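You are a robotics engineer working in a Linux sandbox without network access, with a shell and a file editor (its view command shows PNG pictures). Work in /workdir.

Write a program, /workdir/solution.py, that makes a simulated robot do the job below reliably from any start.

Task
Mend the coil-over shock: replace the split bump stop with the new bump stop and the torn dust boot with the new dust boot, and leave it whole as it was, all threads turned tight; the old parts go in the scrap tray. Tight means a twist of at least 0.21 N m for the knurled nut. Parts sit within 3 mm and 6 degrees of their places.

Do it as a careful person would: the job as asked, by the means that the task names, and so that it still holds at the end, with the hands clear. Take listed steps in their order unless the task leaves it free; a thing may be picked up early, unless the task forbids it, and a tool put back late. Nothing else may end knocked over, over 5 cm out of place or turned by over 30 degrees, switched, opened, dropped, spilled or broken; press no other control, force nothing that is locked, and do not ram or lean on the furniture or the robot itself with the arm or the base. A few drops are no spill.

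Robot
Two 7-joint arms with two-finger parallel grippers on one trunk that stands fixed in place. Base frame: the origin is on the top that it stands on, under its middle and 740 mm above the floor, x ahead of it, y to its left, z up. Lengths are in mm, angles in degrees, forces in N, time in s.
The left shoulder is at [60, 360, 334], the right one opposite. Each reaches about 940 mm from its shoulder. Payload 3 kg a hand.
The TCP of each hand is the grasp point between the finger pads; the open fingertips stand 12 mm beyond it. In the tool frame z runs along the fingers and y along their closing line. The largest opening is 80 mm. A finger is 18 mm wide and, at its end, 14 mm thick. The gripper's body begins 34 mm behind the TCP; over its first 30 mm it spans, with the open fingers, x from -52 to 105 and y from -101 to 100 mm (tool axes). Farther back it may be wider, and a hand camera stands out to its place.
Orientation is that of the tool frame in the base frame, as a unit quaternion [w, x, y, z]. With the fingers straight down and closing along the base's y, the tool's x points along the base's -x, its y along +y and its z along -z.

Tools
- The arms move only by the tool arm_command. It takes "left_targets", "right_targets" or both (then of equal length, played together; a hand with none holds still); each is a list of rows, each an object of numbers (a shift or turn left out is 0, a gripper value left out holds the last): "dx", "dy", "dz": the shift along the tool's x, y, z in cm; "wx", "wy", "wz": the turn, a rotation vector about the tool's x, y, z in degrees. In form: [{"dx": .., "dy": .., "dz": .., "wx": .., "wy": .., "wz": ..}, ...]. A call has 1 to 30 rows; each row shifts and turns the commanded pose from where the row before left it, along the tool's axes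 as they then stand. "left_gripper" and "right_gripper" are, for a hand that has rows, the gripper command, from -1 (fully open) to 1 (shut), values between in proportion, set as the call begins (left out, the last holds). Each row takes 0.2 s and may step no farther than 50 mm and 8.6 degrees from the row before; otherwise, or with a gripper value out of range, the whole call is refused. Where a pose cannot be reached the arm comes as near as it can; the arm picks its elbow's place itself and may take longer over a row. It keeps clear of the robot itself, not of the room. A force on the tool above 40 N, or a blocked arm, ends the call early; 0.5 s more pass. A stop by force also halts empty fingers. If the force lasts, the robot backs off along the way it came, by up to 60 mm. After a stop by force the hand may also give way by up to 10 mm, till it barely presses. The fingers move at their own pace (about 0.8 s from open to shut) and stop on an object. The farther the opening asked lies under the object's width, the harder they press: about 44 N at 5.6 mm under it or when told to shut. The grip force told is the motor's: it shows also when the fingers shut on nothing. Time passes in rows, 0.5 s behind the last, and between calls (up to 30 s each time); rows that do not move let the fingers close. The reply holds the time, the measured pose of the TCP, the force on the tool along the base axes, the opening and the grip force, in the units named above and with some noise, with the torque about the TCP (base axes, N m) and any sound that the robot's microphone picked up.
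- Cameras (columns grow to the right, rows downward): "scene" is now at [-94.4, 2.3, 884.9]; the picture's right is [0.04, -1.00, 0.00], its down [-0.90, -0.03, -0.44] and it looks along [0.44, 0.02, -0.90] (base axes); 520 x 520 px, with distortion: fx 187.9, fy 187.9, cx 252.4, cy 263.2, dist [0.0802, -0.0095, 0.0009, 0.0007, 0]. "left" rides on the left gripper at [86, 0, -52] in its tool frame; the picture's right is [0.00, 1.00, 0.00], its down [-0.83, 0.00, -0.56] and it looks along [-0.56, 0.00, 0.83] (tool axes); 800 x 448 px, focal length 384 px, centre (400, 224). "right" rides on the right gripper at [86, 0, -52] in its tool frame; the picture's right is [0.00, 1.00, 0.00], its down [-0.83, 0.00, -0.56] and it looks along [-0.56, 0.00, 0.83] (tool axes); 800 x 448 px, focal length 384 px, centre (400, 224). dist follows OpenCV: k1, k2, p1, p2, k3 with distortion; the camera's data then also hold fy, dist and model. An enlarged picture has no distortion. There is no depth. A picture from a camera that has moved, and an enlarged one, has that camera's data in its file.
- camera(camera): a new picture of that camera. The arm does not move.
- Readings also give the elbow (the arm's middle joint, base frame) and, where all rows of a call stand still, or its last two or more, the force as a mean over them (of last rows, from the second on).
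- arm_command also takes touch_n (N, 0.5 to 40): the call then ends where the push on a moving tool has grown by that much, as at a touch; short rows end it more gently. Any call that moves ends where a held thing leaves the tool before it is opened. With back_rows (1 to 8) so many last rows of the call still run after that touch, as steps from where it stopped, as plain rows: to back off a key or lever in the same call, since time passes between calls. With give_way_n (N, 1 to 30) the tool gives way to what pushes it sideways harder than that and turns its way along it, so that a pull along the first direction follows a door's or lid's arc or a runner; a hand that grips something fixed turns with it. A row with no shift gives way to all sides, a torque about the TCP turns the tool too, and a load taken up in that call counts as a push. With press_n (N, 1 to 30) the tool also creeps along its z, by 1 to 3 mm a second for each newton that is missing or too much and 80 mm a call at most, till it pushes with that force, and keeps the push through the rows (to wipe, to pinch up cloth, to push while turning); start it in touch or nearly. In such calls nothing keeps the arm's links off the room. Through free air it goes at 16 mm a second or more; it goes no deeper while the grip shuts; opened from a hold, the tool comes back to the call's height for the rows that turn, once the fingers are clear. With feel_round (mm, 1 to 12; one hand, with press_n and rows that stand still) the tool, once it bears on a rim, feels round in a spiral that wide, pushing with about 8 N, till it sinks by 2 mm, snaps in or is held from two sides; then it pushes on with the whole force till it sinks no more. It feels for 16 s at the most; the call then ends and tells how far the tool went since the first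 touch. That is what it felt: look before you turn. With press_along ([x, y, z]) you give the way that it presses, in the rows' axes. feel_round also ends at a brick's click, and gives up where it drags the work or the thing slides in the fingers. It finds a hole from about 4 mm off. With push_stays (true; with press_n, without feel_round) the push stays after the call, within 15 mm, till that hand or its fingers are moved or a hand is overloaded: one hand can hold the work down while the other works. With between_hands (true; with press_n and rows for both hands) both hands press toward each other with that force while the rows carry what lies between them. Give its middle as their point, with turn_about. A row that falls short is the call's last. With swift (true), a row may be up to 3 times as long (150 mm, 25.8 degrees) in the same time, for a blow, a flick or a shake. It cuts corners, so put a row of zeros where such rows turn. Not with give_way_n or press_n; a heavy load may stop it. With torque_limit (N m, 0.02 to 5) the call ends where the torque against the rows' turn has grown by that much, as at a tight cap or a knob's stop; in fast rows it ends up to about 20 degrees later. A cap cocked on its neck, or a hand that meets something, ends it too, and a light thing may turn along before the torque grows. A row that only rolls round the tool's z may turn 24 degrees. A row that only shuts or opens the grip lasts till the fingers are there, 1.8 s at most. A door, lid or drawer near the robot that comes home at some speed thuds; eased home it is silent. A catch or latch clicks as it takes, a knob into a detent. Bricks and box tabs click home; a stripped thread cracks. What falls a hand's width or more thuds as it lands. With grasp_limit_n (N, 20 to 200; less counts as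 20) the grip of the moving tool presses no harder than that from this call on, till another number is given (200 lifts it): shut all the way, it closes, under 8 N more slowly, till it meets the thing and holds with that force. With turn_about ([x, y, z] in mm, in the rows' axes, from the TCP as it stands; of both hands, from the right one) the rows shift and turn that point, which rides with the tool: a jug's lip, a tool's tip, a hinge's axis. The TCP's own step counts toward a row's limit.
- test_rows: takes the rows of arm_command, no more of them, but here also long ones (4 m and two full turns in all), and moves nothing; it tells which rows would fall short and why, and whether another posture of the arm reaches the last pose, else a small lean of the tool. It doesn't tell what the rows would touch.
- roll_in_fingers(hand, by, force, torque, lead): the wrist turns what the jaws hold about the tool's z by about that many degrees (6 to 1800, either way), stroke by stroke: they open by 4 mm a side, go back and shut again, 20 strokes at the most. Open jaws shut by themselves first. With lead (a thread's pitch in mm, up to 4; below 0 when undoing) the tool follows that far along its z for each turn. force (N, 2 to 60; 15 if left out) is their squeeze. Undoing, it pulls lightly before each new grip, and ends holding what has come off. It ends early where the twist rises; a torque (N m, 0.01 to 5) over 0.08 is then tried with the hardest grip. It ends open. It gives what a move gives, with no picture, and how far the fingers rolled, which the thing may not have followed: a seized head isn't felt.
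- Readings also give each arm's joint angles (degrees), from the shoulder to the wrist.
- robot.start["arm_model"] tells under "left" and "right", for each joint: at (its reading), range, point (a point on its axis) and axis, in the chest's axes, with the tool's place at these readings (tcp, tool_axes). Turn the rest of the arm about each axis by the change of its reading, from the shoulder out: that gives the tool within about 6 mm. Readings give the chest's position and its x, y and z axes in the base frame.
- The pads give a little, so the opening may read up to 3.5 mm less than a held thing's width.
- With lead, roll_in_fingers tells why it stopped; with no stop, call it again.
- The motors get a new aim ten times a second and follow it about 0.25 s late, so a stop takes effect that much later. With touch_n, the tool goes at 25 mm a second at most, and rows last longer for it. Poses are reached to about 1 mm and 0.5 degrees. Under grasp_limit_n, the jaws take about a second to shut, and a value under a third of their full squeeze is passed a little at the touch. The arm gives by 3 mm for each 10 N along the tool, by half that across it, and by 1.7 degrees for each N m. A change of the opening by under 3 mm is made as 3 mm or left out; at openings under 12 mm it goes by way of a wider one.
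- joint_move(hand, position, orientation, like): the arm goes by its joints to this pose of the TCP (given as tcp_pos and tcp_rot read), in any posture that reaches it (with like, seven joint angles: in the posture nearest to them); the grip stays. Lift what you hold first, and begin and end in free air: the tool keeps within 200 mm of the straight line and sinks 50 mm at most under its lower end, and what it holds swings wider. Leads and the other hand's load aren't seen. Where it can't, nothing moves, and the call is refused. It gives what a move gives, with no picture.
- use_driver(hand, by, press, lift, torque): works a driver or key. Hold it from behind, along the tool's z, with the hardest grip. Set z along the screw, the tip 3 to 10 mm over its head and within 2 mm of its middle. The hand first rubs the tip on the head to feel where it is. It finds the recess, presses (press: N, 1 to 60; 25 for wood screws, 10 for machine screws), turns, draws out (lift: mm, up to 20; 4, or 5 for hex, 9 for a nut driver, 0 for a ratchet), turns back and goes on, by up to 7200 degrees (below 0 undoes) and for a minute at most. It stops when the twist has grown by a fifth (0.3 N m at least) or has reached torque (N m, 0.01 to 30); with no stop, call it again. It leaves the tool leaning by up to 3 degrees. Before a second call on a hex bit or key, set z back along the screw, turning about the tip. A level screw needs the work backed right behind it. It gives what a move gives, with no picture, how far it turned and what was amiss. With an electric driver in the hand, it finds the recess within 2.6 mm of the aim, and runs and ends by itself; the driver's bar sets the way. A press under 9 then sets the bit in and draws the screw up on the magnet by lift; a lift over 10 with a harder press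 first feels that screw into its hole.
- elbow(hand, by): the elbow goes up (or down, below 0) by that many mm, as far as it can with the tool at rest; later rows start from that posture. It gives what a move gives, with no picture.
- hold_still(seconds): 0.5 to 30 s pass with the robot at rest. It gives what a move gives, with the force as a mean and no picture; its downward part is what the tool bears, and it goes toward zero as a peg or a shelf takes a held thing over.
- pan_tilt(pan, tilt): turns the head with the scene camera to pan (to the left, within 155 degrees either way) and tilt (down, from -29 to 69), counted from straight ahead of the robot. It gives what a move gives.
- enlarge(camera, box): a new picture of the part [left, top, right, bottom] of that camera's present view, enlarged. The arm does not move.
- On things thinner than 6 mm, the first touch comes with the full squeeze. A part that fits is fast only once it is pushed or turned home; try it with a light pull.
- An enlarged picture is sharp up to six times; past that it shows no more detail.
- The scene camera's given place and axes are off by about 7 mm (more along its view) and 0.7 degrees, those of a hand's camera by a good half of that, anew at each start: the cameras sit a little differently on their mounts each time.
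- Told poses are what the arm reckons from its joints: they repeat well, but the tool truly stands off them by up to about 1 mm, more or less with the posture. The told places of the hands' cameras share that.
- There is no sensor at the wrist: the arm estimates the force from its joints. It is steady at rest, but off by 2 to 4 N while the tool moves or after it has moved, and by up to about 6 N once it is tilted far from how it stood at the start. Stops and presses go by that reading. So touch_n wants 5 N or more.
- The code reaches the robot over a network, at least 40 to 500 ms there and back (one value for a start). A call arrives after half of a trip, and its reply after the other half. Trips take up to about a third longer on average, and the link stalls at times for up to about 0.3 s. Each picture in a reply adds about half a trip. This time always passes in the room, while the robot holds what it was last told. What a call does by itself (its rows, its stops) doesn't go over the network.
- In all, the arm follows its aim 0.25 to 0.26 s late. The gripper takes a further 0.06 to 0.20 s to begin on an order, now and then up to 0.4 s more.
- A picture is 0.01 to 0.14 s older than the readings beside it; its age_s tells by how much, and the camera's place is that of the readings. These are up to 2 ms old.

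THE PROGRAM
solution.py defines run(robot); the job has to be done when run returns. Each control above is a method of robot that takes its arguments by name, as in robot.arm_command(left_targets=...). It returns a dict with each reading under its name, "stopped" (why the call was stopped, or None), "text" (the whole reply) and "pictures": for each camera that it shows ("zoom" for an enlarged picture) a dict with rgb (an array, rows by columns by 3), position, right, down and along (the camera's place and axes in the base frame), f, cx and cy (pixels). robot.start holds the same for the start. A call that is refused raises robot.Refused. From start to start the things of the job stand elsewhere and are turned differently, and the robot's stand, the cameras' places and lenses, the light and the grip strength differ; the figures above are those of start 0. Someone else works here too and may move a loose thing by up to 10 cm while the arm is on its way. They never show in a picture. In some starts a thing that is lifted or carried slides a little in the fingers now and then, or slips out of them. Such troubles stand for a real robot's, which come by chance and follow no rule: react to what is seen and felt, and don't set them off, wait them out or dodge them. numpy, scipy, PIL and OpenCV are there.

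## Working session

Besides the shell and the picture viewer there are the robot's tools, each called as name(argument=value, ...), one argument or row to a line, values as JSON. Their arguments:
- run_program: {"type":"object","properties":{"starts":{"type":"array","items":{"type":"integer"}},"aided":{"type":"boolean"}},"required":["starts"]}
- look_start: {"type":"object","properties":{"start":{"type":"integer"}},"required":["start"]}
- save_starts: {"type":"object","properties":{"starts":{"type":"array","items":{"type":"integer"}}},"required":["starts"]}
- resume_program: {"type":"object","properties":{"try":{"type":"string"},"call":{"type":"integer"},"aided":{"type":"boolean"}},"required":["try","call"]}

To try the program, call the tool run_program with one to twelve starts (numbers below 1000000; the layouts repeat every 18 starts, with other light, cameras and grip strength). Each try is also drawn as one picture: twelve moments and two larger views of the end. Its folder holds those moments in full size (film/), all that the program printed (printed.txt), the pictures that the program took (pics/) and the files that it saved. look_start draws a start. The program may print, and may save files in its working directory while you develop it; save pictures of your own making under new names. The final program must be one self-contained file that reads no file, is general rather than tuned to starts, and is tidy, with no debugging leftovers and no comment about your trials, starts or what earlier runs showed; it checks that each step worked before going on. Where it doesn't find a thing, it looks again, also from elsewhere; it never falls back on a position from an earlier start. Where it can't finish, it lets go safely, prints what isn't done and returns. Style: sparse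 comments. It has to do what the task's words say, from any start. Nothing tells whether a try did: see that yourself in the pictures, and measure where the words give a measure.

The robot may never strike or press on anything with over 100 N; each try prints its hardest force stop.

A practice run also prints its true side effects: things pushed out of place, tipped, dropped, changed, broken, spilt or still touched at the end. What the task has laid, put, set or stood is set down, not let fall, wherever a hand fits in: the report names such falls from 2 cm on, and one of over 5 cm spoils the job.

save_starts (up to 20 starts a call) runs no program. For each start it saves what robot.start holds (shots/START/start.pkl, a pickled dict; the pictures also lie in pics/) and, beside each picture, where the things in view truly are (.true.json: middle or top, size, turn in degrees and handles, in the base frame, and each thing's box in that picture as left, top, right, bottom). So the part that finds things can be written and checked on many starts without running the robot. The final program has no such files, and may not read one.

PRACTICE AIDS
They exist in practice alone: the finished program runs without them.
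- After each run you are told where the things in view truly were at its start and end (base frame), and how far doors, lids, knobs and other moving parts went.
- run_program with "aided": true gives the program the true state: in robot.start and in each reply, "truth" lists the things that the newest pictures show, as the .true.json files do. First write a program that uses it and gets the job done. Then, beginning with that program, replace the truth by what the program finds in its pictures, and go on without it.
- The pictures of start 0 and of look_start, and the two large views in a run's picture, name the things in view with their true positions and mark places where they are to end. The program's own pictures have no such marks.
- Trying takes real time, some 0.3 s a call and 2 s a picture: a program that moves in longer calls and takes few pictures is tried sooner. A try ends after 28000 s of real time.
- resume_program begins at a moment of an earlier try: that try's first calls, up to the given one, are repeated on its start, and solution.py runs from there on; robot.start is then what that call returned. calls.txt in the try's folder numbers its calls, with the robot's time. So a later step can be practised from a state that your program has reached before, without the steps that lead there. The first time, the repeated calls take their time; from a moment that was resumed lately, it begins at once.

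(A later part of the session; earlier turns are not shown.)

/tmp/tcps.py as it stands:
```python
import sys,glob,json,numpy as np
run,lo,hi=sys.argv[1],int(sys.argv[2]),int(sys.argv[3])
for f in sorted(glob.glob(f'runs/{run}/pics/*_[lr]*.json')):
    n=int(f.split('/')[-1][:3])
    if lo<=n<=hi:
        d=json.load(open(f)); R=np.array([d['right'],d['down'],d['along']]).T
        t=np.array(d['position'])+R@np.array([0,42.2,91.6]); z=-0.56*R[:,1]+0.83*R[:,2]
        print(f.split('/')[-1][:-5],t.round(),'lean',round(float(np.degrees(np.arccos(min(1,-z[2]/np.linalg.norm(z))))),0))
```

```bash
cd /workdir; python3 /tmp/tcps.py 046_start213 40 205 | sed 's/ lean.*//; s/_left//' | tr '\n' ' '; echo; python3 /tmp/tcps.py 046_start213 381 600 | sed 's/ lean.*//; s/_left//' | tr '\n' ' '; echo; awk 'NR>1{printf "%s%.1f ", substr($4,1,1), $2-p} {p=$2}' runs/046_start213/calls.txt | fold -w 230 | sed -n '1,12p'
```

```text
053 [277.   1. 229.] 058 [280.  -1. 218.] 067 [280.   0. 219.] 076 [280.   0. 219.] 085 [280.   0. 219.] 094 [279.   1. 219.] 103 [279.   1. 219.] 113 [279.   1. 219.] 124 [280.   1. 219.] 130 [278.   1. 206.] 132 [278.   1. 219.] 135 [383. 138. 126.] 136 [383. 138. 126.] 138 [383. 137.  38.] 143 [382. 137.  80.] 148 [279.   2. 229.] 153 [279.   2. 177.] 155 [279.   1. 223.] 160 [ 293. -253.  129.] 161 [ 293. -253.  129.] 163 [ 293. -253.   41.] 168 [ 293. -253.  108.] 174 [279.   1. 229.] 180 [280.   1. 162.] 188 [279.   1. 258.] 189 [279.   1. 258.] 192 [279.   0. 302.] 196 [445. 286. 207.] 197 [445. 286. 207.] 199 [445. 286. 118.] 204 [445. 286. 148.] 
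384 [280.  -1. 228.] 386 [279.   0. 211.] 397 [282.   0. 218.] 405 [279.   0. 218.] 412 [279.   1. 218.] 419 [279.   1. 218.] 427 [279.   1. 218.] 434 [279.   0. 219.] 442 [279.   2. 218.] 449 [279.   1. 219.] 457 [279.   1. 219.] 487 [279.   2. 228.] 
a4.0 e0.5 a9.8 a4.7 c0.4 a3.2 c0.4 a4.2 c0.4 a4.3 c0.4 a3.6 c0.5 a6.1 a1.1 a4.0 c0.5 a2.8 c0.3 a4.3 h1.3 c0.4 a4.3 c0.4 a3.6 c0.3 a6.1 h1.5 a1.2 e0.4 e0.6 e0.6 e0.7 e0.6 e0.6 a2.5 a4.6 h1.4 a1.1 c0.5 a1.4 a1.1 a2.9 c0.4 a4.0 a1.5 
a3.5 a1.3 a1.1 a3.5 c0.4 a3.8 a2.0 a3.7 a1.4 a1.1 a3.6 c0.5 a3.8 a2.1 a3.5 a1.3 a1.1 a3.6 c0.4 a3.6 a2.1 a3.5 a1.9 a1.1 a3.7 c0.4 a3.4 a2.1 a3.5 a1.8 a1.1 a3.5 c0.4 a3.4 a2.1 a3.5 a1.4 a1.1 a1.8 a1.1 a3.5 c0.4 a3.2 a2.1 a3.6 a1.3 
a1.1 a1.7 a1.1 a3.6 c0.4 a3.0 a2.1 a3.7 a1.3 c0.4 a1.7 c0.4 a3.4 a1.5 c0.4 c0.7 a1.6 c0.4 a4.0 a1.3 a1.3 c0.4 a2.1 a1.7 a2.1 c0.4 a1.5 a1.1 a3.6 a2.5 c0.4 a3.0 c0.5 a2.0 a2.4 a1.6 c0.4 c0.7 a1.7 c0.4 a3.9 a1.5 a1.3 c0.5 a1.7 a1.4 
a2.6 h1.5 a1.1 c0.4 a2.6 a1.0 a3.3 a2.2 c0.4 a1.5 a1.1 a1.1 a1.1 a1.2 a1.1 a4.4 c0.5 c0.7 a3.0 c0.4 a4.9 a2.8 a1.6 c0.4 c0.9 a1.9 c0.4 a4.1 a1.3 a1.3 c0.4 a3.5 a1.5 a4.6 c0.4 a2.7 a1.2 a4.5 a2.4 c0.4 a7.0 c0.3 a3.6 a2.4 a2.3 c0.5 
c0.8 a1.8 c0.4 a4.4 a1.3 a1.3 c0.4 a1.6 a1.4 a2.3 c0.5 a2.7 a1.3 a4.2 a3.0 c0.4 a5.0 c0.4 a5.9 a1.2 c0.4 c0.7 a1.8 c0.4 a4.1 a1.5 a1.4 c0.4 a1.9 a5.5 h1.4 a1.1 a1.5 a5.0 h1.3 c0.4 a2.8 c0.3 a1.8 a3.9 a2.7 c0.3 a2.2 c0.4 a2.3 a1.5 
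c0.5 a1.5 c0.4 a1.4 a5.6 a9.0 a1.3 a4.7 a2.3 c0.5 a1.8 a4.7 c0.4 a2.5 c0.4 a1.6 a4.5 a1.8 a1.5 h1.4 h1.4 h1.4 h1.3 a1.4 a1.5 h1.4 h1.4 h1.4 h1.4 c0.4 a1.9 c0.4 a1.4 c0.5 a2.3 a2.2 c0.4 a1.4 c0.3 a1.4 a6.9 a6.9 a2.8 a1.6 a4.6 a2.4 
c0.5 a1.7 a2.8 c0.4 a2.0 c0.4 a14.3 a3.3 a2.1 c0.5 a2.2 c0.5 a1.9 a2.7 c0.4 a1.4 c0.5 a1.5 a6.9 a6.9 a2.4 a1.3 a3.4 a1.1 c0.4 a3.7 c0.4 a2.5 c0.3 a1.8 a3.6 a2.6 c0.4 a2.2 c0.4 a2.4 a2.5 c0.3 a1.4 c0.4 a1.4 a5.4 a1.5 a2.8 a1.2 c0.4
 a2.1 a1.9 c0.5 a2.4 c0.4 a1.7 a3.5 a2.1 c0.4 a2.2 c0.4 a1.9 a2.8 c0.3 a1.4 c0.5 a1.5 a1.8 a4.6 a1.3 a1.1 a1.8 a1.3 a1.1 h1.4 a3.5 c0.5 a3.1 a2.1 a4.0 a1.9 a1.1 a3.5 c0.6 a3.3 a2.2 a4.0 a1.9 a1.1 a3.5 c0.4 a3.4 a2.5 a4.2 a2.0 a1.1
 a3.7 c0.5 a3.6 a2.3 a4.8 a1.3 a1.2 a3.6 c0.3 a3.8 a2.1 a3.9 a1.8 a1.1 a3.5 c0.5 a3.8 a2.1 a5.1 a1.9 a1.1 a3.5 c0.5 a3.9 a2.1 a4.5 a1.5 a1.1 a3.2 c0.5 a3.9 a2.1 a5.5 a1.8 a1.2 a3.5 c0.4 a3.9 a1.6 a1.1 a1.1 a1.1 a1.2 a1.1 a1.1 a1.1
 a1.2 a1.1 a1.1 a1.1 a1.1 a1.2 a1.1 a1.1 a1.2 a1.1 a1.1 a1.1 a1.1 a1.2 a1.1 a1.1 a1.1 a1.9 a2.4 a1.2 c0.4 a5.6 e0.4 e1.5 e0.6 e0.7 e0.6 e0.6 e0.6 
```

```bash
cd /workdir; sh dev/mk.sh final; awk 'length>120' solution.py | wc -l; grep -cE "open\(|truth|pickle|imwrite|INJECT|TR\(" solution.py; python3 dev/undef.py | tail -3; sed -n '/def make_room/,/def choose_grip/p;/def free_spots/,/def choose_tray_spot/p' solution.py; rm -rf dev/src_048; cp -r src dev/src_048; cp solution.py dev/final_048.py
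```

```text
1753 solution.py
0
0
unused .0 genexpr
never used run
['run']
    def make_room(self, part, room):
        """Raises Blocked if moving a loose neighbour would free the way to a part."""
        places = self.bench.places
        for other in sorted(self.loose_parts(), key=lambda other: length(places[other].foot - places[part].foot)):
            if other is part or other in OLD_PARTS or (part, other) in self.shifted:
                continue
            pose = places.pop(other)
            freed = self.choose_grip(part, places[part]).room
            places[other] = pose
            if freed > max(room + 3, 0) and self.choose_grip(other, pose).room > max(room + 3, 0):
                self.shifted.add((part, other))
                self.laid.discard(other)
                raise Blocked(other)

    def loose_parts(self):
        return [part for part, pose in self.bench.places.items()
                if not self.bench.height(part) and not (part in OLD_PARTS and self.bench.in_tray(part.middle(pose)))]

    def choose_grip(self, part, pose):
    def free_spots(self, part):
        """Bare spots near the shock, best first, each with the room it leaves to fetch the parts needed sooner."""
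        bench = self.bench
        spots = lattice(15, 300, 480, 0) + at(bench.shock.foot, 0)
        reach = length(spots[:, :2] - self.arm.shoulder)
        spots = spots[(spots[:, 0] > 140) & (reach > 300) & (reach < 700) & ~bench.in_tray(spots)]
        for used in self.used_spots.get(part, ()):
            spots = spots[length(spots[:, :2] - used) > 40]
        free = np.min([block.distance(spots) for block in bench.blocks() + ROBOT_BLOCKS], 0) - part.radius
        way, later = np.full(len(spots), 30.0), TO_FIT[TO_FIT.index(part):] if part in TO_FIT else ()
        for other in self.loose_parts():
            if other not in later or not self.stands_aside(other):
                stance = self.choose_grip(other, bench.places[other]).stance
                points = stance[:3] + np.vstack([*finger_points(66), PALM]) @ attitude(*stance[3:]).T
                low = points[points[:, 2] < part.height + 20]
                way = np.minimum(way, length(spots[:, None, :2] - low[:, :2]).min(1, initial=999) - part.radius)
        bare, offsets = bench.bare(spots), spots - bench.shock.foot
        near_edge = (np.abs(offsets[:, :2]) > (220, 400)).any(1)
        scores = np.minimum(free, way + 50) - length(offsets) / 12 - 35 * near_edge - 100 * ~bare
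        order = np.argsort(-scores)[:np.clip(np.sum(bare & (free > 15)), 60, 360):5]
        return list(zip(spots[order], way[order]))

    def choose_spot(self, part):
        """A landing with room to take the part up again: upright if this grip allows, else flat on its side."""
        hands, blocks, spots = self.hands, self.bench.blocks(), self.free_spots(part)
        upright, skin = hands.upright_lean(), part.skin(hands.hold)
        standing = [lean for lean in np.unique(np.clip(upright, (-50, -35, -22), (70, 58, 48)))
                    if abs(lean - upright) < part.tipping and hands.landing_height(lean) - depth(skin, lean) < 14]
        lying = np.unique(np.clip(upright - 90 * np.sign(upright), (-35, -18), (57, 45)))
        options = []
        for leans, handicap in (standing, 0), (lying, 1):
            for spot, way in spots if len(leans) else ():
                option = self.landing(part, spot, leans, blocks, 30)
                top = bearing(attitude(*option.stance[3:]) @ hands.hold.axis) if leans is lying else None
                room = min(way, max(self.room_to_fetch(arm, part, spot, top, blocks) for arm in hands.arms))
                options.append((min(option.room, max(room, 1)) / (1 + 4 * handicap), option))
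                if min(option.room, room) > 25:
                    break
            if options and max(options, key=first)[0] > 6:
                break
        return max(options, key=first)[1]

    def room_to_fetch(self, arm, part, spot, top, blocks):
        """The room for an arm to take a part up well from a spot; top is the way it points if it lies."""
        headings = arm.headings(spot)
        wanted = stances(spot + UP * part.grip, headings, part.lean)
        if top is not None:
            wanted = stances(spot + UP * 30, headings[np.argsort(np.abs(wrap(headings - top)))[:1]], 55)
        room = self.hands.best(arm, wanted, part.opening, blocks, loaded=False).room
        return room if arm is self.arm else min(room, 20) * (top is None)

    def choose_tray_spot(self, part):
```

run_program(
  starts=[232,233,234,235,236,237,238,239,240,241,242,243],
)

```text
start 232: the program ran to its end; ended at 890 s after 564 calls; force stops 0; side effects: none; picture: runs/048_start232/film.png
truly, at the start (base frame, mm): new dust boot middle [207.0, -240.0, 44.0], turned 157.0 degrees; coil spring middle [280.0, -150.0, 114.0], turned -90.0 degrees; spring top cap middle [280.0, -150.0, 169.0], turned -90.0 degrees; knurled nut middle [280.0, -150.0, 188.0], turned -90.0 degrees; torn dust boot middle [280.0, -150.0, 106.0], turned -90.0 degrees; w scrap top [175.0, 139.0, 4.0], turned -83.0 degrees; leaflet middle [528.0, -373.0, 133.0], turned -99.0 degrees
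truly, at the end (base frame, mm): new dust boot middle [280.0, -150.0, 106.0], turned 169.0 degrees; coil spring middle [281.0, -150.0, 114.0], turned -95.0 degrees; spring top cap middle [280.0, -150.0, 168.0], turned -92.0 degrees; knurled nut middle [280.0, -150.0, 187.0], turned 18.0 degrees; split bump stop middle [200.0, 143.0, 17.0], turned -90.0 degrees; torn dust boot middle [149.0, 95.0, 48.0], turned -106.0 degrees; w scrap top [175.0, 140.0, 4.0], turned -83.0 degrees; leaflet middle [528.0, -373.0, 133.0], turned -99.0 degrees
Done: the shock has its new bump stop and dust boot, and the old ones are in the scrap tray.

start 233: the program ran to its end; ended at 818 s after 456 calls; force stops 0; side effects: none; picture: runs/048_start233/film.png
truly, at the start (base frame, mm): new bump stop middle [446.0, -264.0, 13.0], turned 119.0 degrees; new dust boot middle [444.0, -49.0, 44.0], turned 85.0 degrees; coil spring middle [330.0, -100.0, 114.0], turned -90.0 degrees; spring top cap middle [330.0, -100.0, 169.0], turned -90.0 degrees; knurled nut middle [330.0, -100.0, 188.0], turned -90.0 degrees; torn dust boot middle [330.0, -100.0, 106.0], turned -90.0 degrees; w scrap top [273.0, 171.0, 4.0], turned -106.0 degrees; leaflet middle [594.0, -267.0, 133.0], turned -89.0 degrees
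truly, at the end (base frame, mm): new dust boot middle [330.0, -100.0, 106.0], turned 89.0 degrees; coil spring middle [330.0, -99.0, 114.0], turned -90.0 degrees; spring top cap middle [331.0, -100.0, 168.0], turned -90.0 degrees; knurled nut middle [330.0, -100.0, 187.0], turned -65.0 degrees; split bump stop middle [275.0, 173.0, 17.0], turned -85.0 degrees; torn dust boot middle [229.0, 136.0, 48.0], turned -91.0 degrees; w scrap top [273.0, 172.0, 4.0], turned -106.0 degrees
Done: the shock has its new bump stop and dust boot, and the old ones are in the scrap tray.

start 234: the program ran to its end; ended at 762 s after 449 calls; force stops 0; side effects: none; picture: runs/048_start234/film.png
truly, at the start (base frame, mm): new bump stop middle [294.0, -146.0, 13.0], turned 115.0 degrees; new dust boot middle [152.0, -3.0, 44.0], turned -106.0 degrees; coil spring middle [280.0, -50.0, 114.0], turned -90.0 degrees; spring top cap middle [280.0, -50.0, 169.0], turned -90.0 degrees; knurled nut middle [280.0, -50.0, 188.0], turned -90.0 degrees; torn dust boot middle [280.0, -50.0, 106.0], turned -90.0 degrees; w scrap top [242.0, 172.0, 4.0], turned -52.0 degrees; leaflet middle [517.0, -319.0, 133.0], turned -98.0 degrees
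truly, at the end (base frame, mm): new dust boot middle [280.0, -50.0, 106.0], turned -105.0 degrees; coil spring middle [280.0, -50.0, 114.0], turned -90.0 degrees; spring top cap middle [280.0, -50.0, 168.0], turned -91.0 degrees; knurled nut middle [280.0, -50.0, 187.0], turned 46.0 degrees; split bump stop middle [261.0, 188.0, 17.0], turned -62.0 degrees; torn dust boot middle [191.0, 187.0, 48.0], turned -107.0 degrees; w scrap top [242.0, 172.0, 4.0], turned -52.0 degrees
Done: the shock has its new bump stop and dust boot, and the old ones are in the scrap tray.

start 235: the program ran to its end; ended at 681 s after 444 calls; force stops 0; side effects: none; picture: runs/048_start235/film.png
truly, at the start (base frame, mm): new bump stop middle [264.0, -68.0, 13.0], turned 19.0 degrees; new dust boot middle [314.0, -150.0, 44.0], turned -133.0 degrees; coil spring middle [330.0, 50.0, 114.0], turned -90.0 degrees; spring top cap middle [330.0, 50.0, 169.0], turned -90.0 degrees; knurled nut middle [330.0, 50.0, 188.0], turned -90.0 degrees; torn dust boot middle [330.0, 50.0, 106.0], turned -90.0 degrees; w scrap top [348.0, 247.0, 4.0], turned -110.0 degrees; leaflet middle [599.0, -57.0, 133.0], turned -94.0 degrees
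truly, at the end (base frame, mm): new dust boot middle [330.0, 50.0, 106.0], turned -124.0 degrees; coil spring middle [330.0, 50.0, 114.0], turned -91.0 degrees; spring top cap middle [331.0, 50.0, 168.0], turned -91.0 degrees; knurled nut middle [330.0, 50.0, 187.0], turned 89.0 degrees; split bump stop middle [379.0, 265.0, 17.0], turned -88.0 degrees; torn dust boot middle [305.0, 219.0, 48.0], turned -90.0 degrees
Done: the shock has its new bump stop and dust boot, and the old ones are in the scrap tray.

start 236: the program ran to its end; ended at 891 s after 475 calls; force stops 0; side effects: none; picture: runs/048_start236/film.png
truly, at the start (base frame, mm): new bump stop middle [294.0, -158.0, 13.0], turned -107.0 degrees; new dust boot middle [258.0, -394.0, 44.0], turned 56.0 degrees; coil spring middle [230.0, -50.0, 114.0], turned -90.0 degrees; spring top cap middle [230.0, -50.0, 169.0], turned -90.0 degrees; knurled nut middle [230.0, -50.0, 188.0], turned -90.0 degrees; w scrap top [327.0, 198.0, 4.0], turned -57.0 degrees; leaflet middle [469.0, -224.0, 133.0], turned -83.0 degrees
truly, at the end (base frame, mm): new dust boot middle [230.0, -50.0, 106.0], turned 58.0 degrees; coil spring middle [230.0, -50.0, 114.0], turned -90.0 degrees; spring top cap middle [231.0, -50.0, 168.0], turned -91.0 degrees; knurled nut middle [230.0, -50.0, 187.0], turned -16.0 degrees; split bump stop middle [348.0, 212.0, 17.0], turned -85.0 degrees; torn dust boot middle [279.0, 213.0, 48.0], turned -93.0 degrees; w scrap top [327.0, 198.0, 4.0], turned -57.0 degrees
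Done: the shock has its new bump stop and dust boot, and the old ones are in the scrap tray.

start 237: the program ran to its end; ended at 756 s after 443 calls; force stops 0; side effects: none; picture: runs/048_start237/film.png
truly, at the start (base frame, mm): new bump stop middle [277.0, -269.0, 13.0], turned -158.0 degrees; new dust boot middle [132.0, -65.0, 44.0], turned -141.0 degrees; coil spring middle [330.0, 0.0, 114.0], turned -90.0 degrees; spring top cap middle [330.0, 0.0, 169.0], turned -90.0 degrees; knurled nut middle [330.0, 0.0, 188.0], turned -90.0 degrees; torn dust boot middle [330.0, 0.0, 106.0], turned -90.0 degrees; w scrap top [296.0, 263.0, 4.0], turned -102.0 degrees; leaflet middle [587.0, -244.0, 133.0], turned -84.0 degrees
truly, at the end (base frame, mm): new dust boot middle [330.0, -1.0, 105.0], turned -141.0 degrees; coil spring middle [330.0, 0.0, 114.0], turned -92.0 degrees; spring top cap middle [330.0, 0.0, 168.0], turned -98.0 degrees; knurled nut middle [330.0, 0.0, 187.0], turned -64.0 degrees; split bump stop middle [299.0, 265.0, 17.0], turned -87.0 degrees; torn dust boot middle [256.0, 228.0, 48.0], turned -89.0 degrees
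Done: the shock has its new bump stop and dust boot, and the old ones are in the scrap tray.

start 238: the program ran to its end; ended at 751 s after 465 calls; force stops 0; side effects: none; picture: runs/048_start238/film.png
truly, at the start (base frame, mm): new bump stop middle [457.0, 63.0, 13.0], turned 19.0 degrees; new dust boot middle [278.0, -192.0, 44.0], turned -31.0 degrees; coil spring middle [330.0, 0.0, 114.0], turned -90.0 degrees; spring top cap middle [330.0, 0.0, 169.0], turned -90.0 degrees; knurled nut middle [330.0, 0.0, 188.0], turned -90.0 degrees; torn dust boot middle [330.0, 0.0, 106.0], turned -90.0 degrees; w scrap top [433.0, 284.0, 4.0], turned -120.0 degrees; scrap tray middle [433.0, 284.0, 18.0], turned -120.0 degrees; leaflet middle [601.0, -142.0, 133.0], turned -90.0 degrees
truly, at the end (base frame, mm): new dust boot middle [330.0, 0.0, 106.0], turned -34.0 degrees; coil spring middle [329.0, 0.0, 114.0], turned -90.0 degrees; spring top cap middle [330.0, 0.0, 168.0], turned -91.0 degrees; knurled nut middle [330.0, 0.0, 187.0], turned 141.0 degrees; split bump stop middle [453.0, 272.0, 17.0], turned -128.0 degrees; torn dust boot middle [387.0, 267.0, 48.0], turned -92.0 degrees
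Done: the shock has its new bump stop and dust boot, and the old ones are in the scrap tray.

start 239: the program ran to its end; ended at 756 s after 452 calls; force stops 0; side effects: none; picture: runs/048_start239/film.png
truly, at the start (base frame, mm): new bump stop middle [214.0, -341.0, 13.0], turned -20.0 degrees; new dust boot middle [311.0, -220.0, 44.0], turned -64.0 degrees; coil spring middle [280.0, -50.0, 114.0], turned -90.0 degrees; spring top cap middle [280.0, -50.0, 169.0], turned -90.0 degrees; knurled nut middle [280.0, -50.0, 188.0], turned -90.0 degrees; torn dust boot middle [280.0, -50.0, 106.0], turned -90.0 degrees; w scrap top [225.0, 117.0, 4.0], turned -54.0 degrees; leaflet middle [525.0, -234.0, 133.0], turned -100.0 degrees
truly, at the end (base frame, mm): new dust boot middle [280.0, -49.0, 106.0], turned -69.0 degrees; coil spring middle [280.0, -50.0, 114.0], turned -90.0 degrees; spring top cap middle [280.0, -49.0, 168.0], turned -91.0 degrees; knurled nut middle [280.0, -50.0, 187.0], turned -160.0 degrees; split bump stop middle [246.0, 131.0, 17.0], turned -63.0 degrees; torn dust boot middle [175.0, 130.0, 48.0], turned -107.0 degrees; w scrap top [225.0, 117.0, 4.0], turned -54.0 degrees
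Done: the shock has its new bump stop and dust boot, and the old ones are in the scrap tray.

start 240: the program ran to its end; ended at 864 s after 460 calls; force stops 0; side effects: none; picture: runs/048_start240/film.png
truly, at the start (base frame, mm): new bump stop middle [416.0, -87.0, 13.0], turned 127.0 degrees; new dust boot middle [303.0, -270.0, 44.0], turned -110.0 degrees; coil spring middle [330.0, 0.0, 114.0], turned -90.0 degrees; spring top cap middle [330.0, 0.0, 169.0], turned -90.0 degrees; knurled nut middle [330.0, 0.0, 188.0], turned -90.0 degrees; torn dust boot middle [330.0, 0.0, 106.0], turned -90.0 degrees; w scrap top [241.0, 262.0, 4.0], turned -91.0 degrees; leaflet middle [596.0, -250.0, 133.0], turned -86.0 degrees
truly, at the end (base frame, mm): new dust boot middle [331.0, 0.0, 106.0], turned -108.0 degrees; coil spring middle [330.0, -1.0, 114.0], turned -90.0 degrees; spring top cap middle [330.0, 0.0, 168.0], turned -90.0 degrees; knurled nut middle [330.0, 0.0, 187.0], turned -39.0 degrees; split bump stop middle [265.0, 235.0, 17.0], turned -94.0 degrees; torn dust boot middle [207.0, 220.0, 48.0], turned -97.0 degrees
Done: the shock has its new bump stop and dust boot, and the old ones are in the scrap tray.

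start 241: the program ran to its end; ended at 746 s after 439 calls; force stops 0; side effects: none; picture: runs/048_start241/film.png
truly, at the start (base frame, mm): new bump stop middle [295.0, -267.0, 13.0], turned 86.0 degrees; new dust boot middle [376.0, -211.0, 44.0], turned -62.0 degrees; coil spring middle [330.0, 0.0, 114.0], turned -90.0 degrees; spring top cap middle [330.0, 0.0, 169.0], turned -90.0 degrees; knurled nut middle [330.0, 0.0, 188.0], turned -90.0 degrees; torn dust boot middle [330.0, 0.0, 106.0], turned -90.0 degrees; w scrap top [450.0, 291.0, 4.0], turned -130.0 degrees; leaflet middle [603.0, -178.0, 133.0], turned -92.0 degrees
truly, at the end (base frame, mm): new dust boot middle [329.0, 0.0, 106.0], turned -60.0 degrees; coil spring middle [330.0, 0.0, 114.0], turned -90.0 degrees; spring top cap middle [330.0, 0.0, 168.0], turned -80.0 degrees; knurled nut middle [330.0, 0.0, 187.0], turned -10.0 degrees; split bump stop middle [469.0, 275.0, 17.0], turned -10.0 degrees; torn dust boot middle [400.0, 280.0, 48.0], turned -91.0 degrees; w scrap top [450.0, 291.0, 4.0], turned -130.0 degrees
Trying again to take off the knurled nut: it slipped out of the fingers
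Done: the shock has its new bump stop and dust boot, and the old ones are in the scrap tray.

start 242: the program ran to its end; ended at 770 s after 437 calls; force stops 0; side effects: none; picture: runs/048_start242/film.png
truly, at the start (base frame, mm): new bump stop middle [426.0, -296.0, 13.0], turned -108.0 degrees; new dust boot middle [376.0, -146.0, 44.0], turned 48.0 degrees; coil spring middle [330.0, 0.0, 114.0], turned -90.0 degrees; spring top cap middle [330.0, 0.0, 169.0], turned -90.0 degrees; knurled nut middle [330.0, 0.0, 188.0], turned -90.0 degrees; torn dust boot middle [330.0, 0.0, 106.0], turned -90.0 degrees; w scrap top [362.0, 304.0, 4.0], turned -108.0 degrees; leaflet middle [586.0, -95.0, 133.0], turned -93.0 degrees; scrap tray middle [362.0, 304.0, 18.0], turned -108.0 degrees
truly, at the end (base frame, mm): new dust boot middle [331.0, 0.0, 106.0], turned 44.0 degrees; coil spring middle [331.0, -1.0, 114.0], turned -90.0 degrees; spring top cap middle [330.0, 0.0, 168.0], turned -85.0 degrees; knurled nut middle [330.0, 0.0, 187.0], turned 36.0 degrees; split bump stop middle [384.0, 298.0, 17.0], turned -28.0 degrees; torn dust boot middle [317.0, 274.0, 48.0], turned -85.0 degrees
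Done: the shock has its new bump stop and dust boot, and the old ones are in the scrap tray.

start 243: the program ran to its end; ended at 838 s after 493 calls; force stops 0; side effects: none; picture: runs/048_start243/film.png
truly, at the start (base frame, mm): new bump stop middle [465.0, -147.0, 13.0], turned -26.0 degrees; new dust boot middle [340.0, -341.0, 44.0], turned -3.0 degrees; coil spring middle [330.0, -100.0, 114.0], turned -90.0 degrees; spring top cap middle [330.0, -100.0, 169.0], turned -90.0 degrees; knurled nut middle [330.0, -100.0, 188.0], turned -90.0 degrees; torn dust boot middle [330.0, -100.0, 106.0], turned -90.0 degrees; w scrap top [271.0, 207.0, 4.0], turned -100.0 degrees; leaflet middle [614.0, -350.0, 133.0], turned -90.0 degrees
truly, at the end (base frame, mm): new dust boot middle [330.0, -100.0, 106.0], turned -2.0 degrees; coil spring middle [330.0, -100.0, 114.0], turned -91.0 degrees; spring top cap middle [330.0, -99.0, 168.0], turned -94.0 degrees; knurled nut middle [330.0, -100.0, 187.0], turned -17.0 degrees; split bump stop middle [295.0, 202.0, 17.0], turned -120.0 degrees; torn dust boot middle [234.0, 168.0, 48.0], turned -93.0 degrees; leaflet middle [614.0, -350.0, 133.0], turned -90.0 degrees
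Done: the shock has its new bump stop and dust boot, and the old ones are in the scrap tray.
```

run_program(
  starts=[244,245,246,247,248,249],
)

```text
start 244: the program ran to its end; ended at 805 s after 449 calls; force stops 0; side effects: none; picture: runs/049_start244/film.png
truly, at the start (base frame, mm): new bump stop middle [322.0, -408.0, 13.0], turned 90.0 degrees; new dust boot middle [311.0, -123.0, 44.0], turned 152.0 degrees; coil spring middle [330.0, 0.0, 114.0], turned -90.0 degrees; spring top cap middle [330.0, 0.0, 169.0], turned -90.0 degrees; knurled nut middle [330.0, 0.0, 188.0], turned -90.0 degrees; torn dust boot middle [330.0, 0.0, 106.0], turned -90.0 degrees; w scrap top [256.0, 235.0, 4.0], turned -60.0 degrees; leaflet middle [536.0, -269.0, 133.0], turned -102.0 degrees
truly, at the end (base frame, mm): new dust boot middle [329.0, 1.0, 106.0], turned 149.0 degrees; coil spring middle [329.0, -1.0, 114.0], turned -91.0 degrees; spring top cap middle [330.0, 0.0, 168.0], turned -96.0 degrees; knurled nut middle [330.0, 0.0, 187.0], turned -55.0 degrees; split bump stop middle [279.0, 248.0, 17.0], turned -85.0 degrees; torn dust boot middle [247.0, 187.0, 48.0], turned -92.0 degrees; w scrap top [256.0, 235.0, 4.0], turned -60.0 degrees
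Done: the shock has its new bump stop and dust boot, and the old ones are in the scrap tray.

start 245: the program ran to its end; ended at 1001 s after 572 calls; force stops 0; side effects: none; picture: runs/049_start245/film.png
truly, at the start (base frame, mm): new bump stop middle [426.0, 144.0, 13.0], turned -11.0 degrees; new dust boot middle [329.0, -145.0, 44.0], turned -166.0 degrees; coil spring middle [330.0, 100.0, 114.0], turned -90.0 degrees; spring top cap middle [330.0, 100.0, 169.0], turned -90.0 degrees; knurled nut middle [330.0, 100.0, 188.0], turned -90.0 degrees; torn dust boot middle [330.0, 100.0, 106.0], turned -90.0 degrees; w scrap top [343.0, 288.0, 4.0], turned -98.0 degrees; leaflet middle [573.0, -95.0, 133.0], turned -87.0 degrees; scrap tray middle [343.0, 288.0, 18.0], turned -98.0 degrees
truly, at the end (base frame, mm): new dust boot middle [329.0, 100.0, 106.0], turned -157.0 degrees; coil spring middle [330.0, 100.0, 114.0], turned -89.0 degrees; spring top cap middle [330.0, 101.0, 168.0], turned -89.0 degrees; knurled nut middle [330.0, 100.0, 187.0], turned 1.0 degrees; split bump stop middle [369.0, 285.0, 17.0], turned -59.0 degrees; torn dust boot middle [307.0, 253.0, 48.0], turned -88.0 degrees
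Trying again to screw the knurled nut tight: it slipped out of the fingers
Done: the shock has its new bump stop and dust boot, and the old ones are in the scrap tray.

start 246: the program ran to its end; ended at 875 s after 500 calls; force stops 0; side effects: none; picture: runs/049_start246/film.png
truly, at the start (base frame, mm): new bump stop middle [293.0, -82.0, 13.0], turned 116.0 degrees; new dust boot middle [151.0, 28.0, 44.0], turned 71.0 degrees; coil spring middle [330.0, 100.0, 114.0], turned -90.0 degrees; spring top cap middle [330.0, 100.0, 169.0], turned -90.0 degrees; knurled nut middle [330.0, 100.0, 188.0], turned -90.0 degrees; torn dust boot middle [330.0, 100.0, 106.0], turned -90.0 degrees; w scrap top [387.0, 397.0, 4.0], turned -105.0 degrees; leaflet middle [603.0, -7.0, 133.0], turned -89.0 degrees; scrap tray middle [387.0, 397.0, 18.0], turned -105.0 degrees
truly, at the end (base frame, mm): new dust boot middle [330.0, 100.0, 106.0], turned 72.0 degrees; coil spring middle [329.0, 100.0, 114.0], turned -91.0 degrees; spring top cap middle [330.0, 100.0, 168.0], turned -91.0 degrees; knurled nut middle [330.0, 100.0, 187.0], turned -52.0 degrees; split bump stop middle [402.0, 451.0, 17.0], turned 69.0 degrees; torn dust boot middle [347.0, 366.0, 48.0], turned -54.0 degrees
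Done: the shock has its new bump stop and dust boot, and the old ones are in the scrap tray.

start 247: the program ran to its end; ended at 908 s after 526 calls; force stops 0; side effects: none; picture: runs/049_start247/film.png
truly, at the start (base frame, mm): new bump stop middle [416.0, -55.0, 13.0], turned 105.0 degrees; new dust boot middle [247.0, 119.0, 44.0], turned -6.0 degrees; coil spring middle [330.0, 50.0, 114.0], turned -90.0 degrees; spring top cap middle [330.0, 50.0, 169.0], turned -90.0 degrees; knurled nut middle [330.0, 50.0, 188.0], turned -90.0 degrees; torn dust boot middle [330.0, 50.0, 106.0], turned -90.0 degrees; w scrap top [304.0, 252.0, 4.0], turned -90.0 degrees; leaflet middle [599.0, -211.0, 133.0], turned -90.0 degrees
truly, at the end (base frame, mm): new dust boot middle [330.0, 50.0, 106.0], turned -8.0 degrees; coil spring middle [331.0, 50.0, 114.0], turned -92.0 degrees; spring top cap middle [330.0, 50.0, 168.0], turned -92.0 degrees; knurled nut middle [330.0, 50.0, 187.0], turned -62.0 degrees; split bump stop middle [307.0, 254.0, 17.0], turned -72.0 degrees; torn dust boot middle [271.0, 207.0, 48.0], turned -88.0 degrees; w scrap top [304.0, 252.0, 4.0], turned -90.0 degrees
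Trying again to take off the coil spring: it is not on the shock
Trying again to take off the coil spring: it is not where it was
Done: the shock has its new bump stop and dust boot, and the old ones are in the scrap tray.

start 248: the program ran to its end; ended at 954 s after 474 calls; force stops 1, the hardest at 40 N; side effects: none; picture: runs/049_start248/film.png
truly, at the start (base frame, mm): new bump stop middle [222.0, 42.0, 13.0], turned -62.0 degrees; new dust boot middle [232.0, -94.0, 44.0], turned -101.0 degrees; coil spring middle [330.0, 100.0, 114.0], turned -90.0 degrees; spring top cap middle [330.0, 100.0, 169.0], turned -90.0 degrees; knurled nut middle [330.0, 100.0, 188.0], turned -90.0 degrees; torn dust boot middle [330.0, 100.0, 106.0], turned -90.0 degrees; w scrap top [403.0, 284.0, 4.0], turned -126.0 degrees; leaflet middle [582.0, -94.0, 133.0], turned -93.0 degrees; scrap tray middle [403.0, 284.0, 18.0], turned -126.0 degrees
truly, at the end (base frame, mm): new dust boot middle [330.0, 100.0, 106.0], turned -104.0 degrees; coil spring middle [330.0, 100.0, 114.0], turned -91.0 degrees; spring top cap middle [330.0, 100.0, 168.0], turned -91.0 degrees; knurled nut middle [330.0, 100.0, 187.0], turned -55.0 degrees; split bump stop middle [423.0, 271.0, 17.0], turned -80.0 degrees; torn dust boot middle [354.0, 269.0, 48.0], turned -94.0 degrees; w scrap top [403.0, 284.0, 4.0], turned -126.0 degrees
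Done: the shock has its new bump stop and dust boot, and the old ones are in the scrap tray.

start 249: the program ran to its end; ended at 731 s after 448 calls; force stops 0; side effects: none; picture: runs/049_start249/film.png
truly, at the start (base frame, mm): new bump stop middle [248.0, -112.0, 13.0], turned -60.0 degrees; new dust boot middle [464.0, 35.0, 44.0], turned -88.0 degrees; coil spring middle [280.0, 0.0, 114.0], turned -90.0 degrees; spring top cap middle [280.0, 0.0, 169.0], turned -90.0 degrees; knurled nut middle [280.0, 0.0, 188.0], turned -90.0 degrees; torn dust boot middle [280.0, 0.0, 106.0], turned -90.0 degrees; w scrap top [191.0, 193.0, 4.0], turned -118.0 degrees; leaflet middle [551.0, -252.0, 133.0], turned -89.0 degrees
truly, at the end (base frame, mm): new dust boot middle [280.0, 0.0, 106.0], turned -109.0 degrees; coil spring middle [280.0, 0.0, 114.0], turned -89.0 degrees; spring top cap middle [280.0, 0.0, 168.0], turned -91.0 degrees; knurled nut middle [280.0, 0.0, 187.0], turned -32.0 degrees; split bump stop middle [235.0, 170.0, 17.0], turned -117.0 degrees; torn dust boot middle [164.0, 159.0, 48.0], turned -119.0 degrees
Done: the shock has its new bump stop and dust boot, and the old ones are in the scrap tray.
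```

```bash
cd /workdir; python3 /tmp/tcps.py 049_start247 135 260 | sed 's/ lean.*//' | tr '\n' ' '
```

```text
137_left [481. 153. 124.] 138_left [480. 154. 124.] 140_left [480. 153.  35.] 144_left [481. 154.  80.] 149_left [330.  48. 229.] 154_left [330.  49. 176.] 157_left [330.  49. 223.] 161_left [ 256. -117.  128.] 162_left [ 256. -117.  128.] 164_left [ 256. -116.   40.] 169_left [ 255. -117.  108.] 173_left [331.  49. 229.] 175_left [331.  49. 228.] 178_left [331.  49. 228.] 181_left [331.  48. 228.] 182_left [331.  48. 228.] 193_left [409.  49. 215.] 196_left [409.  49. 229.] 199_left [330.  49. 229.] 201_left [331.  49. 228.] 203_left [331.  49. 228.] 209_left [330.  49. 199.] 218_left [330.  50. 294.] 219_left [330.  50. 294.] 230_left [330.  49. 294.] 231_left [330.  49. 294.] 233_left [330.  50. 301.] 237_left [509. 277. 209.] 238_left [509. 277. 209.] 243_left [510. 277. 120.] 249_left [510. 277. 148.] 255_right [330.  50. 228.] 
```

```bash
cd /workdir; python3 - <<'P'
from PIL import Image, ImageDraw
names=['154','157','173','175','199','203','209','218','230']
W,H=480,269
im=Image.new('RGB',(W*3,H*3))
for i,n in enumerate(names):
    a=Image.open(f'runs/049_start247/pics/{n}_left.png').resize((W,H))
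    ImageDraw.Draw(a).text((5,5),n,fill=(255,0,255)); im.paste(a,((i%3)*W,(i//3)*H))
im.save('/tmp/m247.png')
P
```

```text
(no output)
```

View /tmp/m247.png

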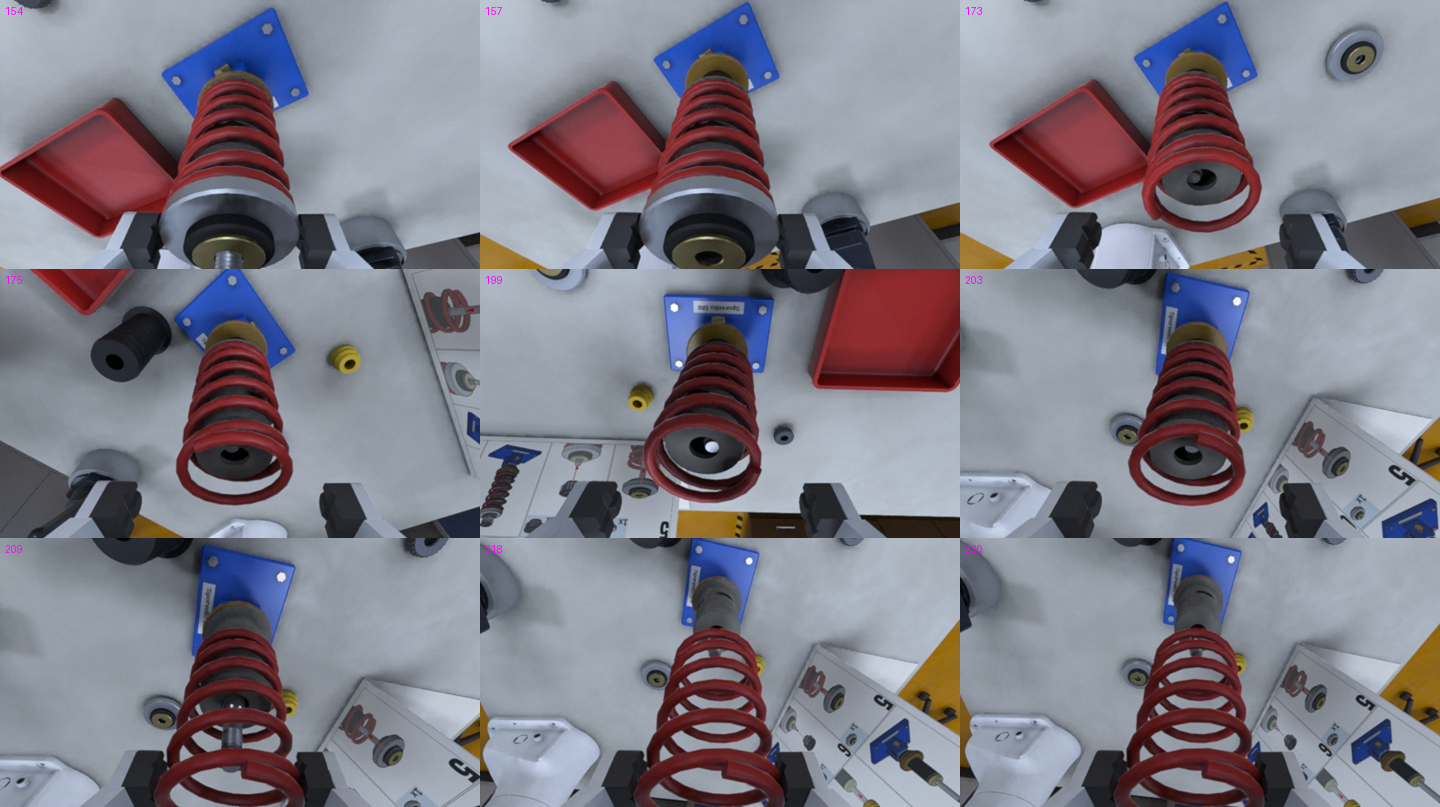

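```bash
cd /workdir; cmp solution.py runs/049_start249/solution.py && cmp solution.py runs/048_start232/solution.py && echo "same as tested"; python3 -c "import ast;ast.parse(open('solution.py').read())" && grep -E "^(import|from) " solution.py
```

```text
same as tested
from copy import copy
from dataclasses import dataclass, replace
from functools import partial
from typing import NamedTuple
import cv2
import numpy as np
from scipy.spatial.transform import Rotation
```

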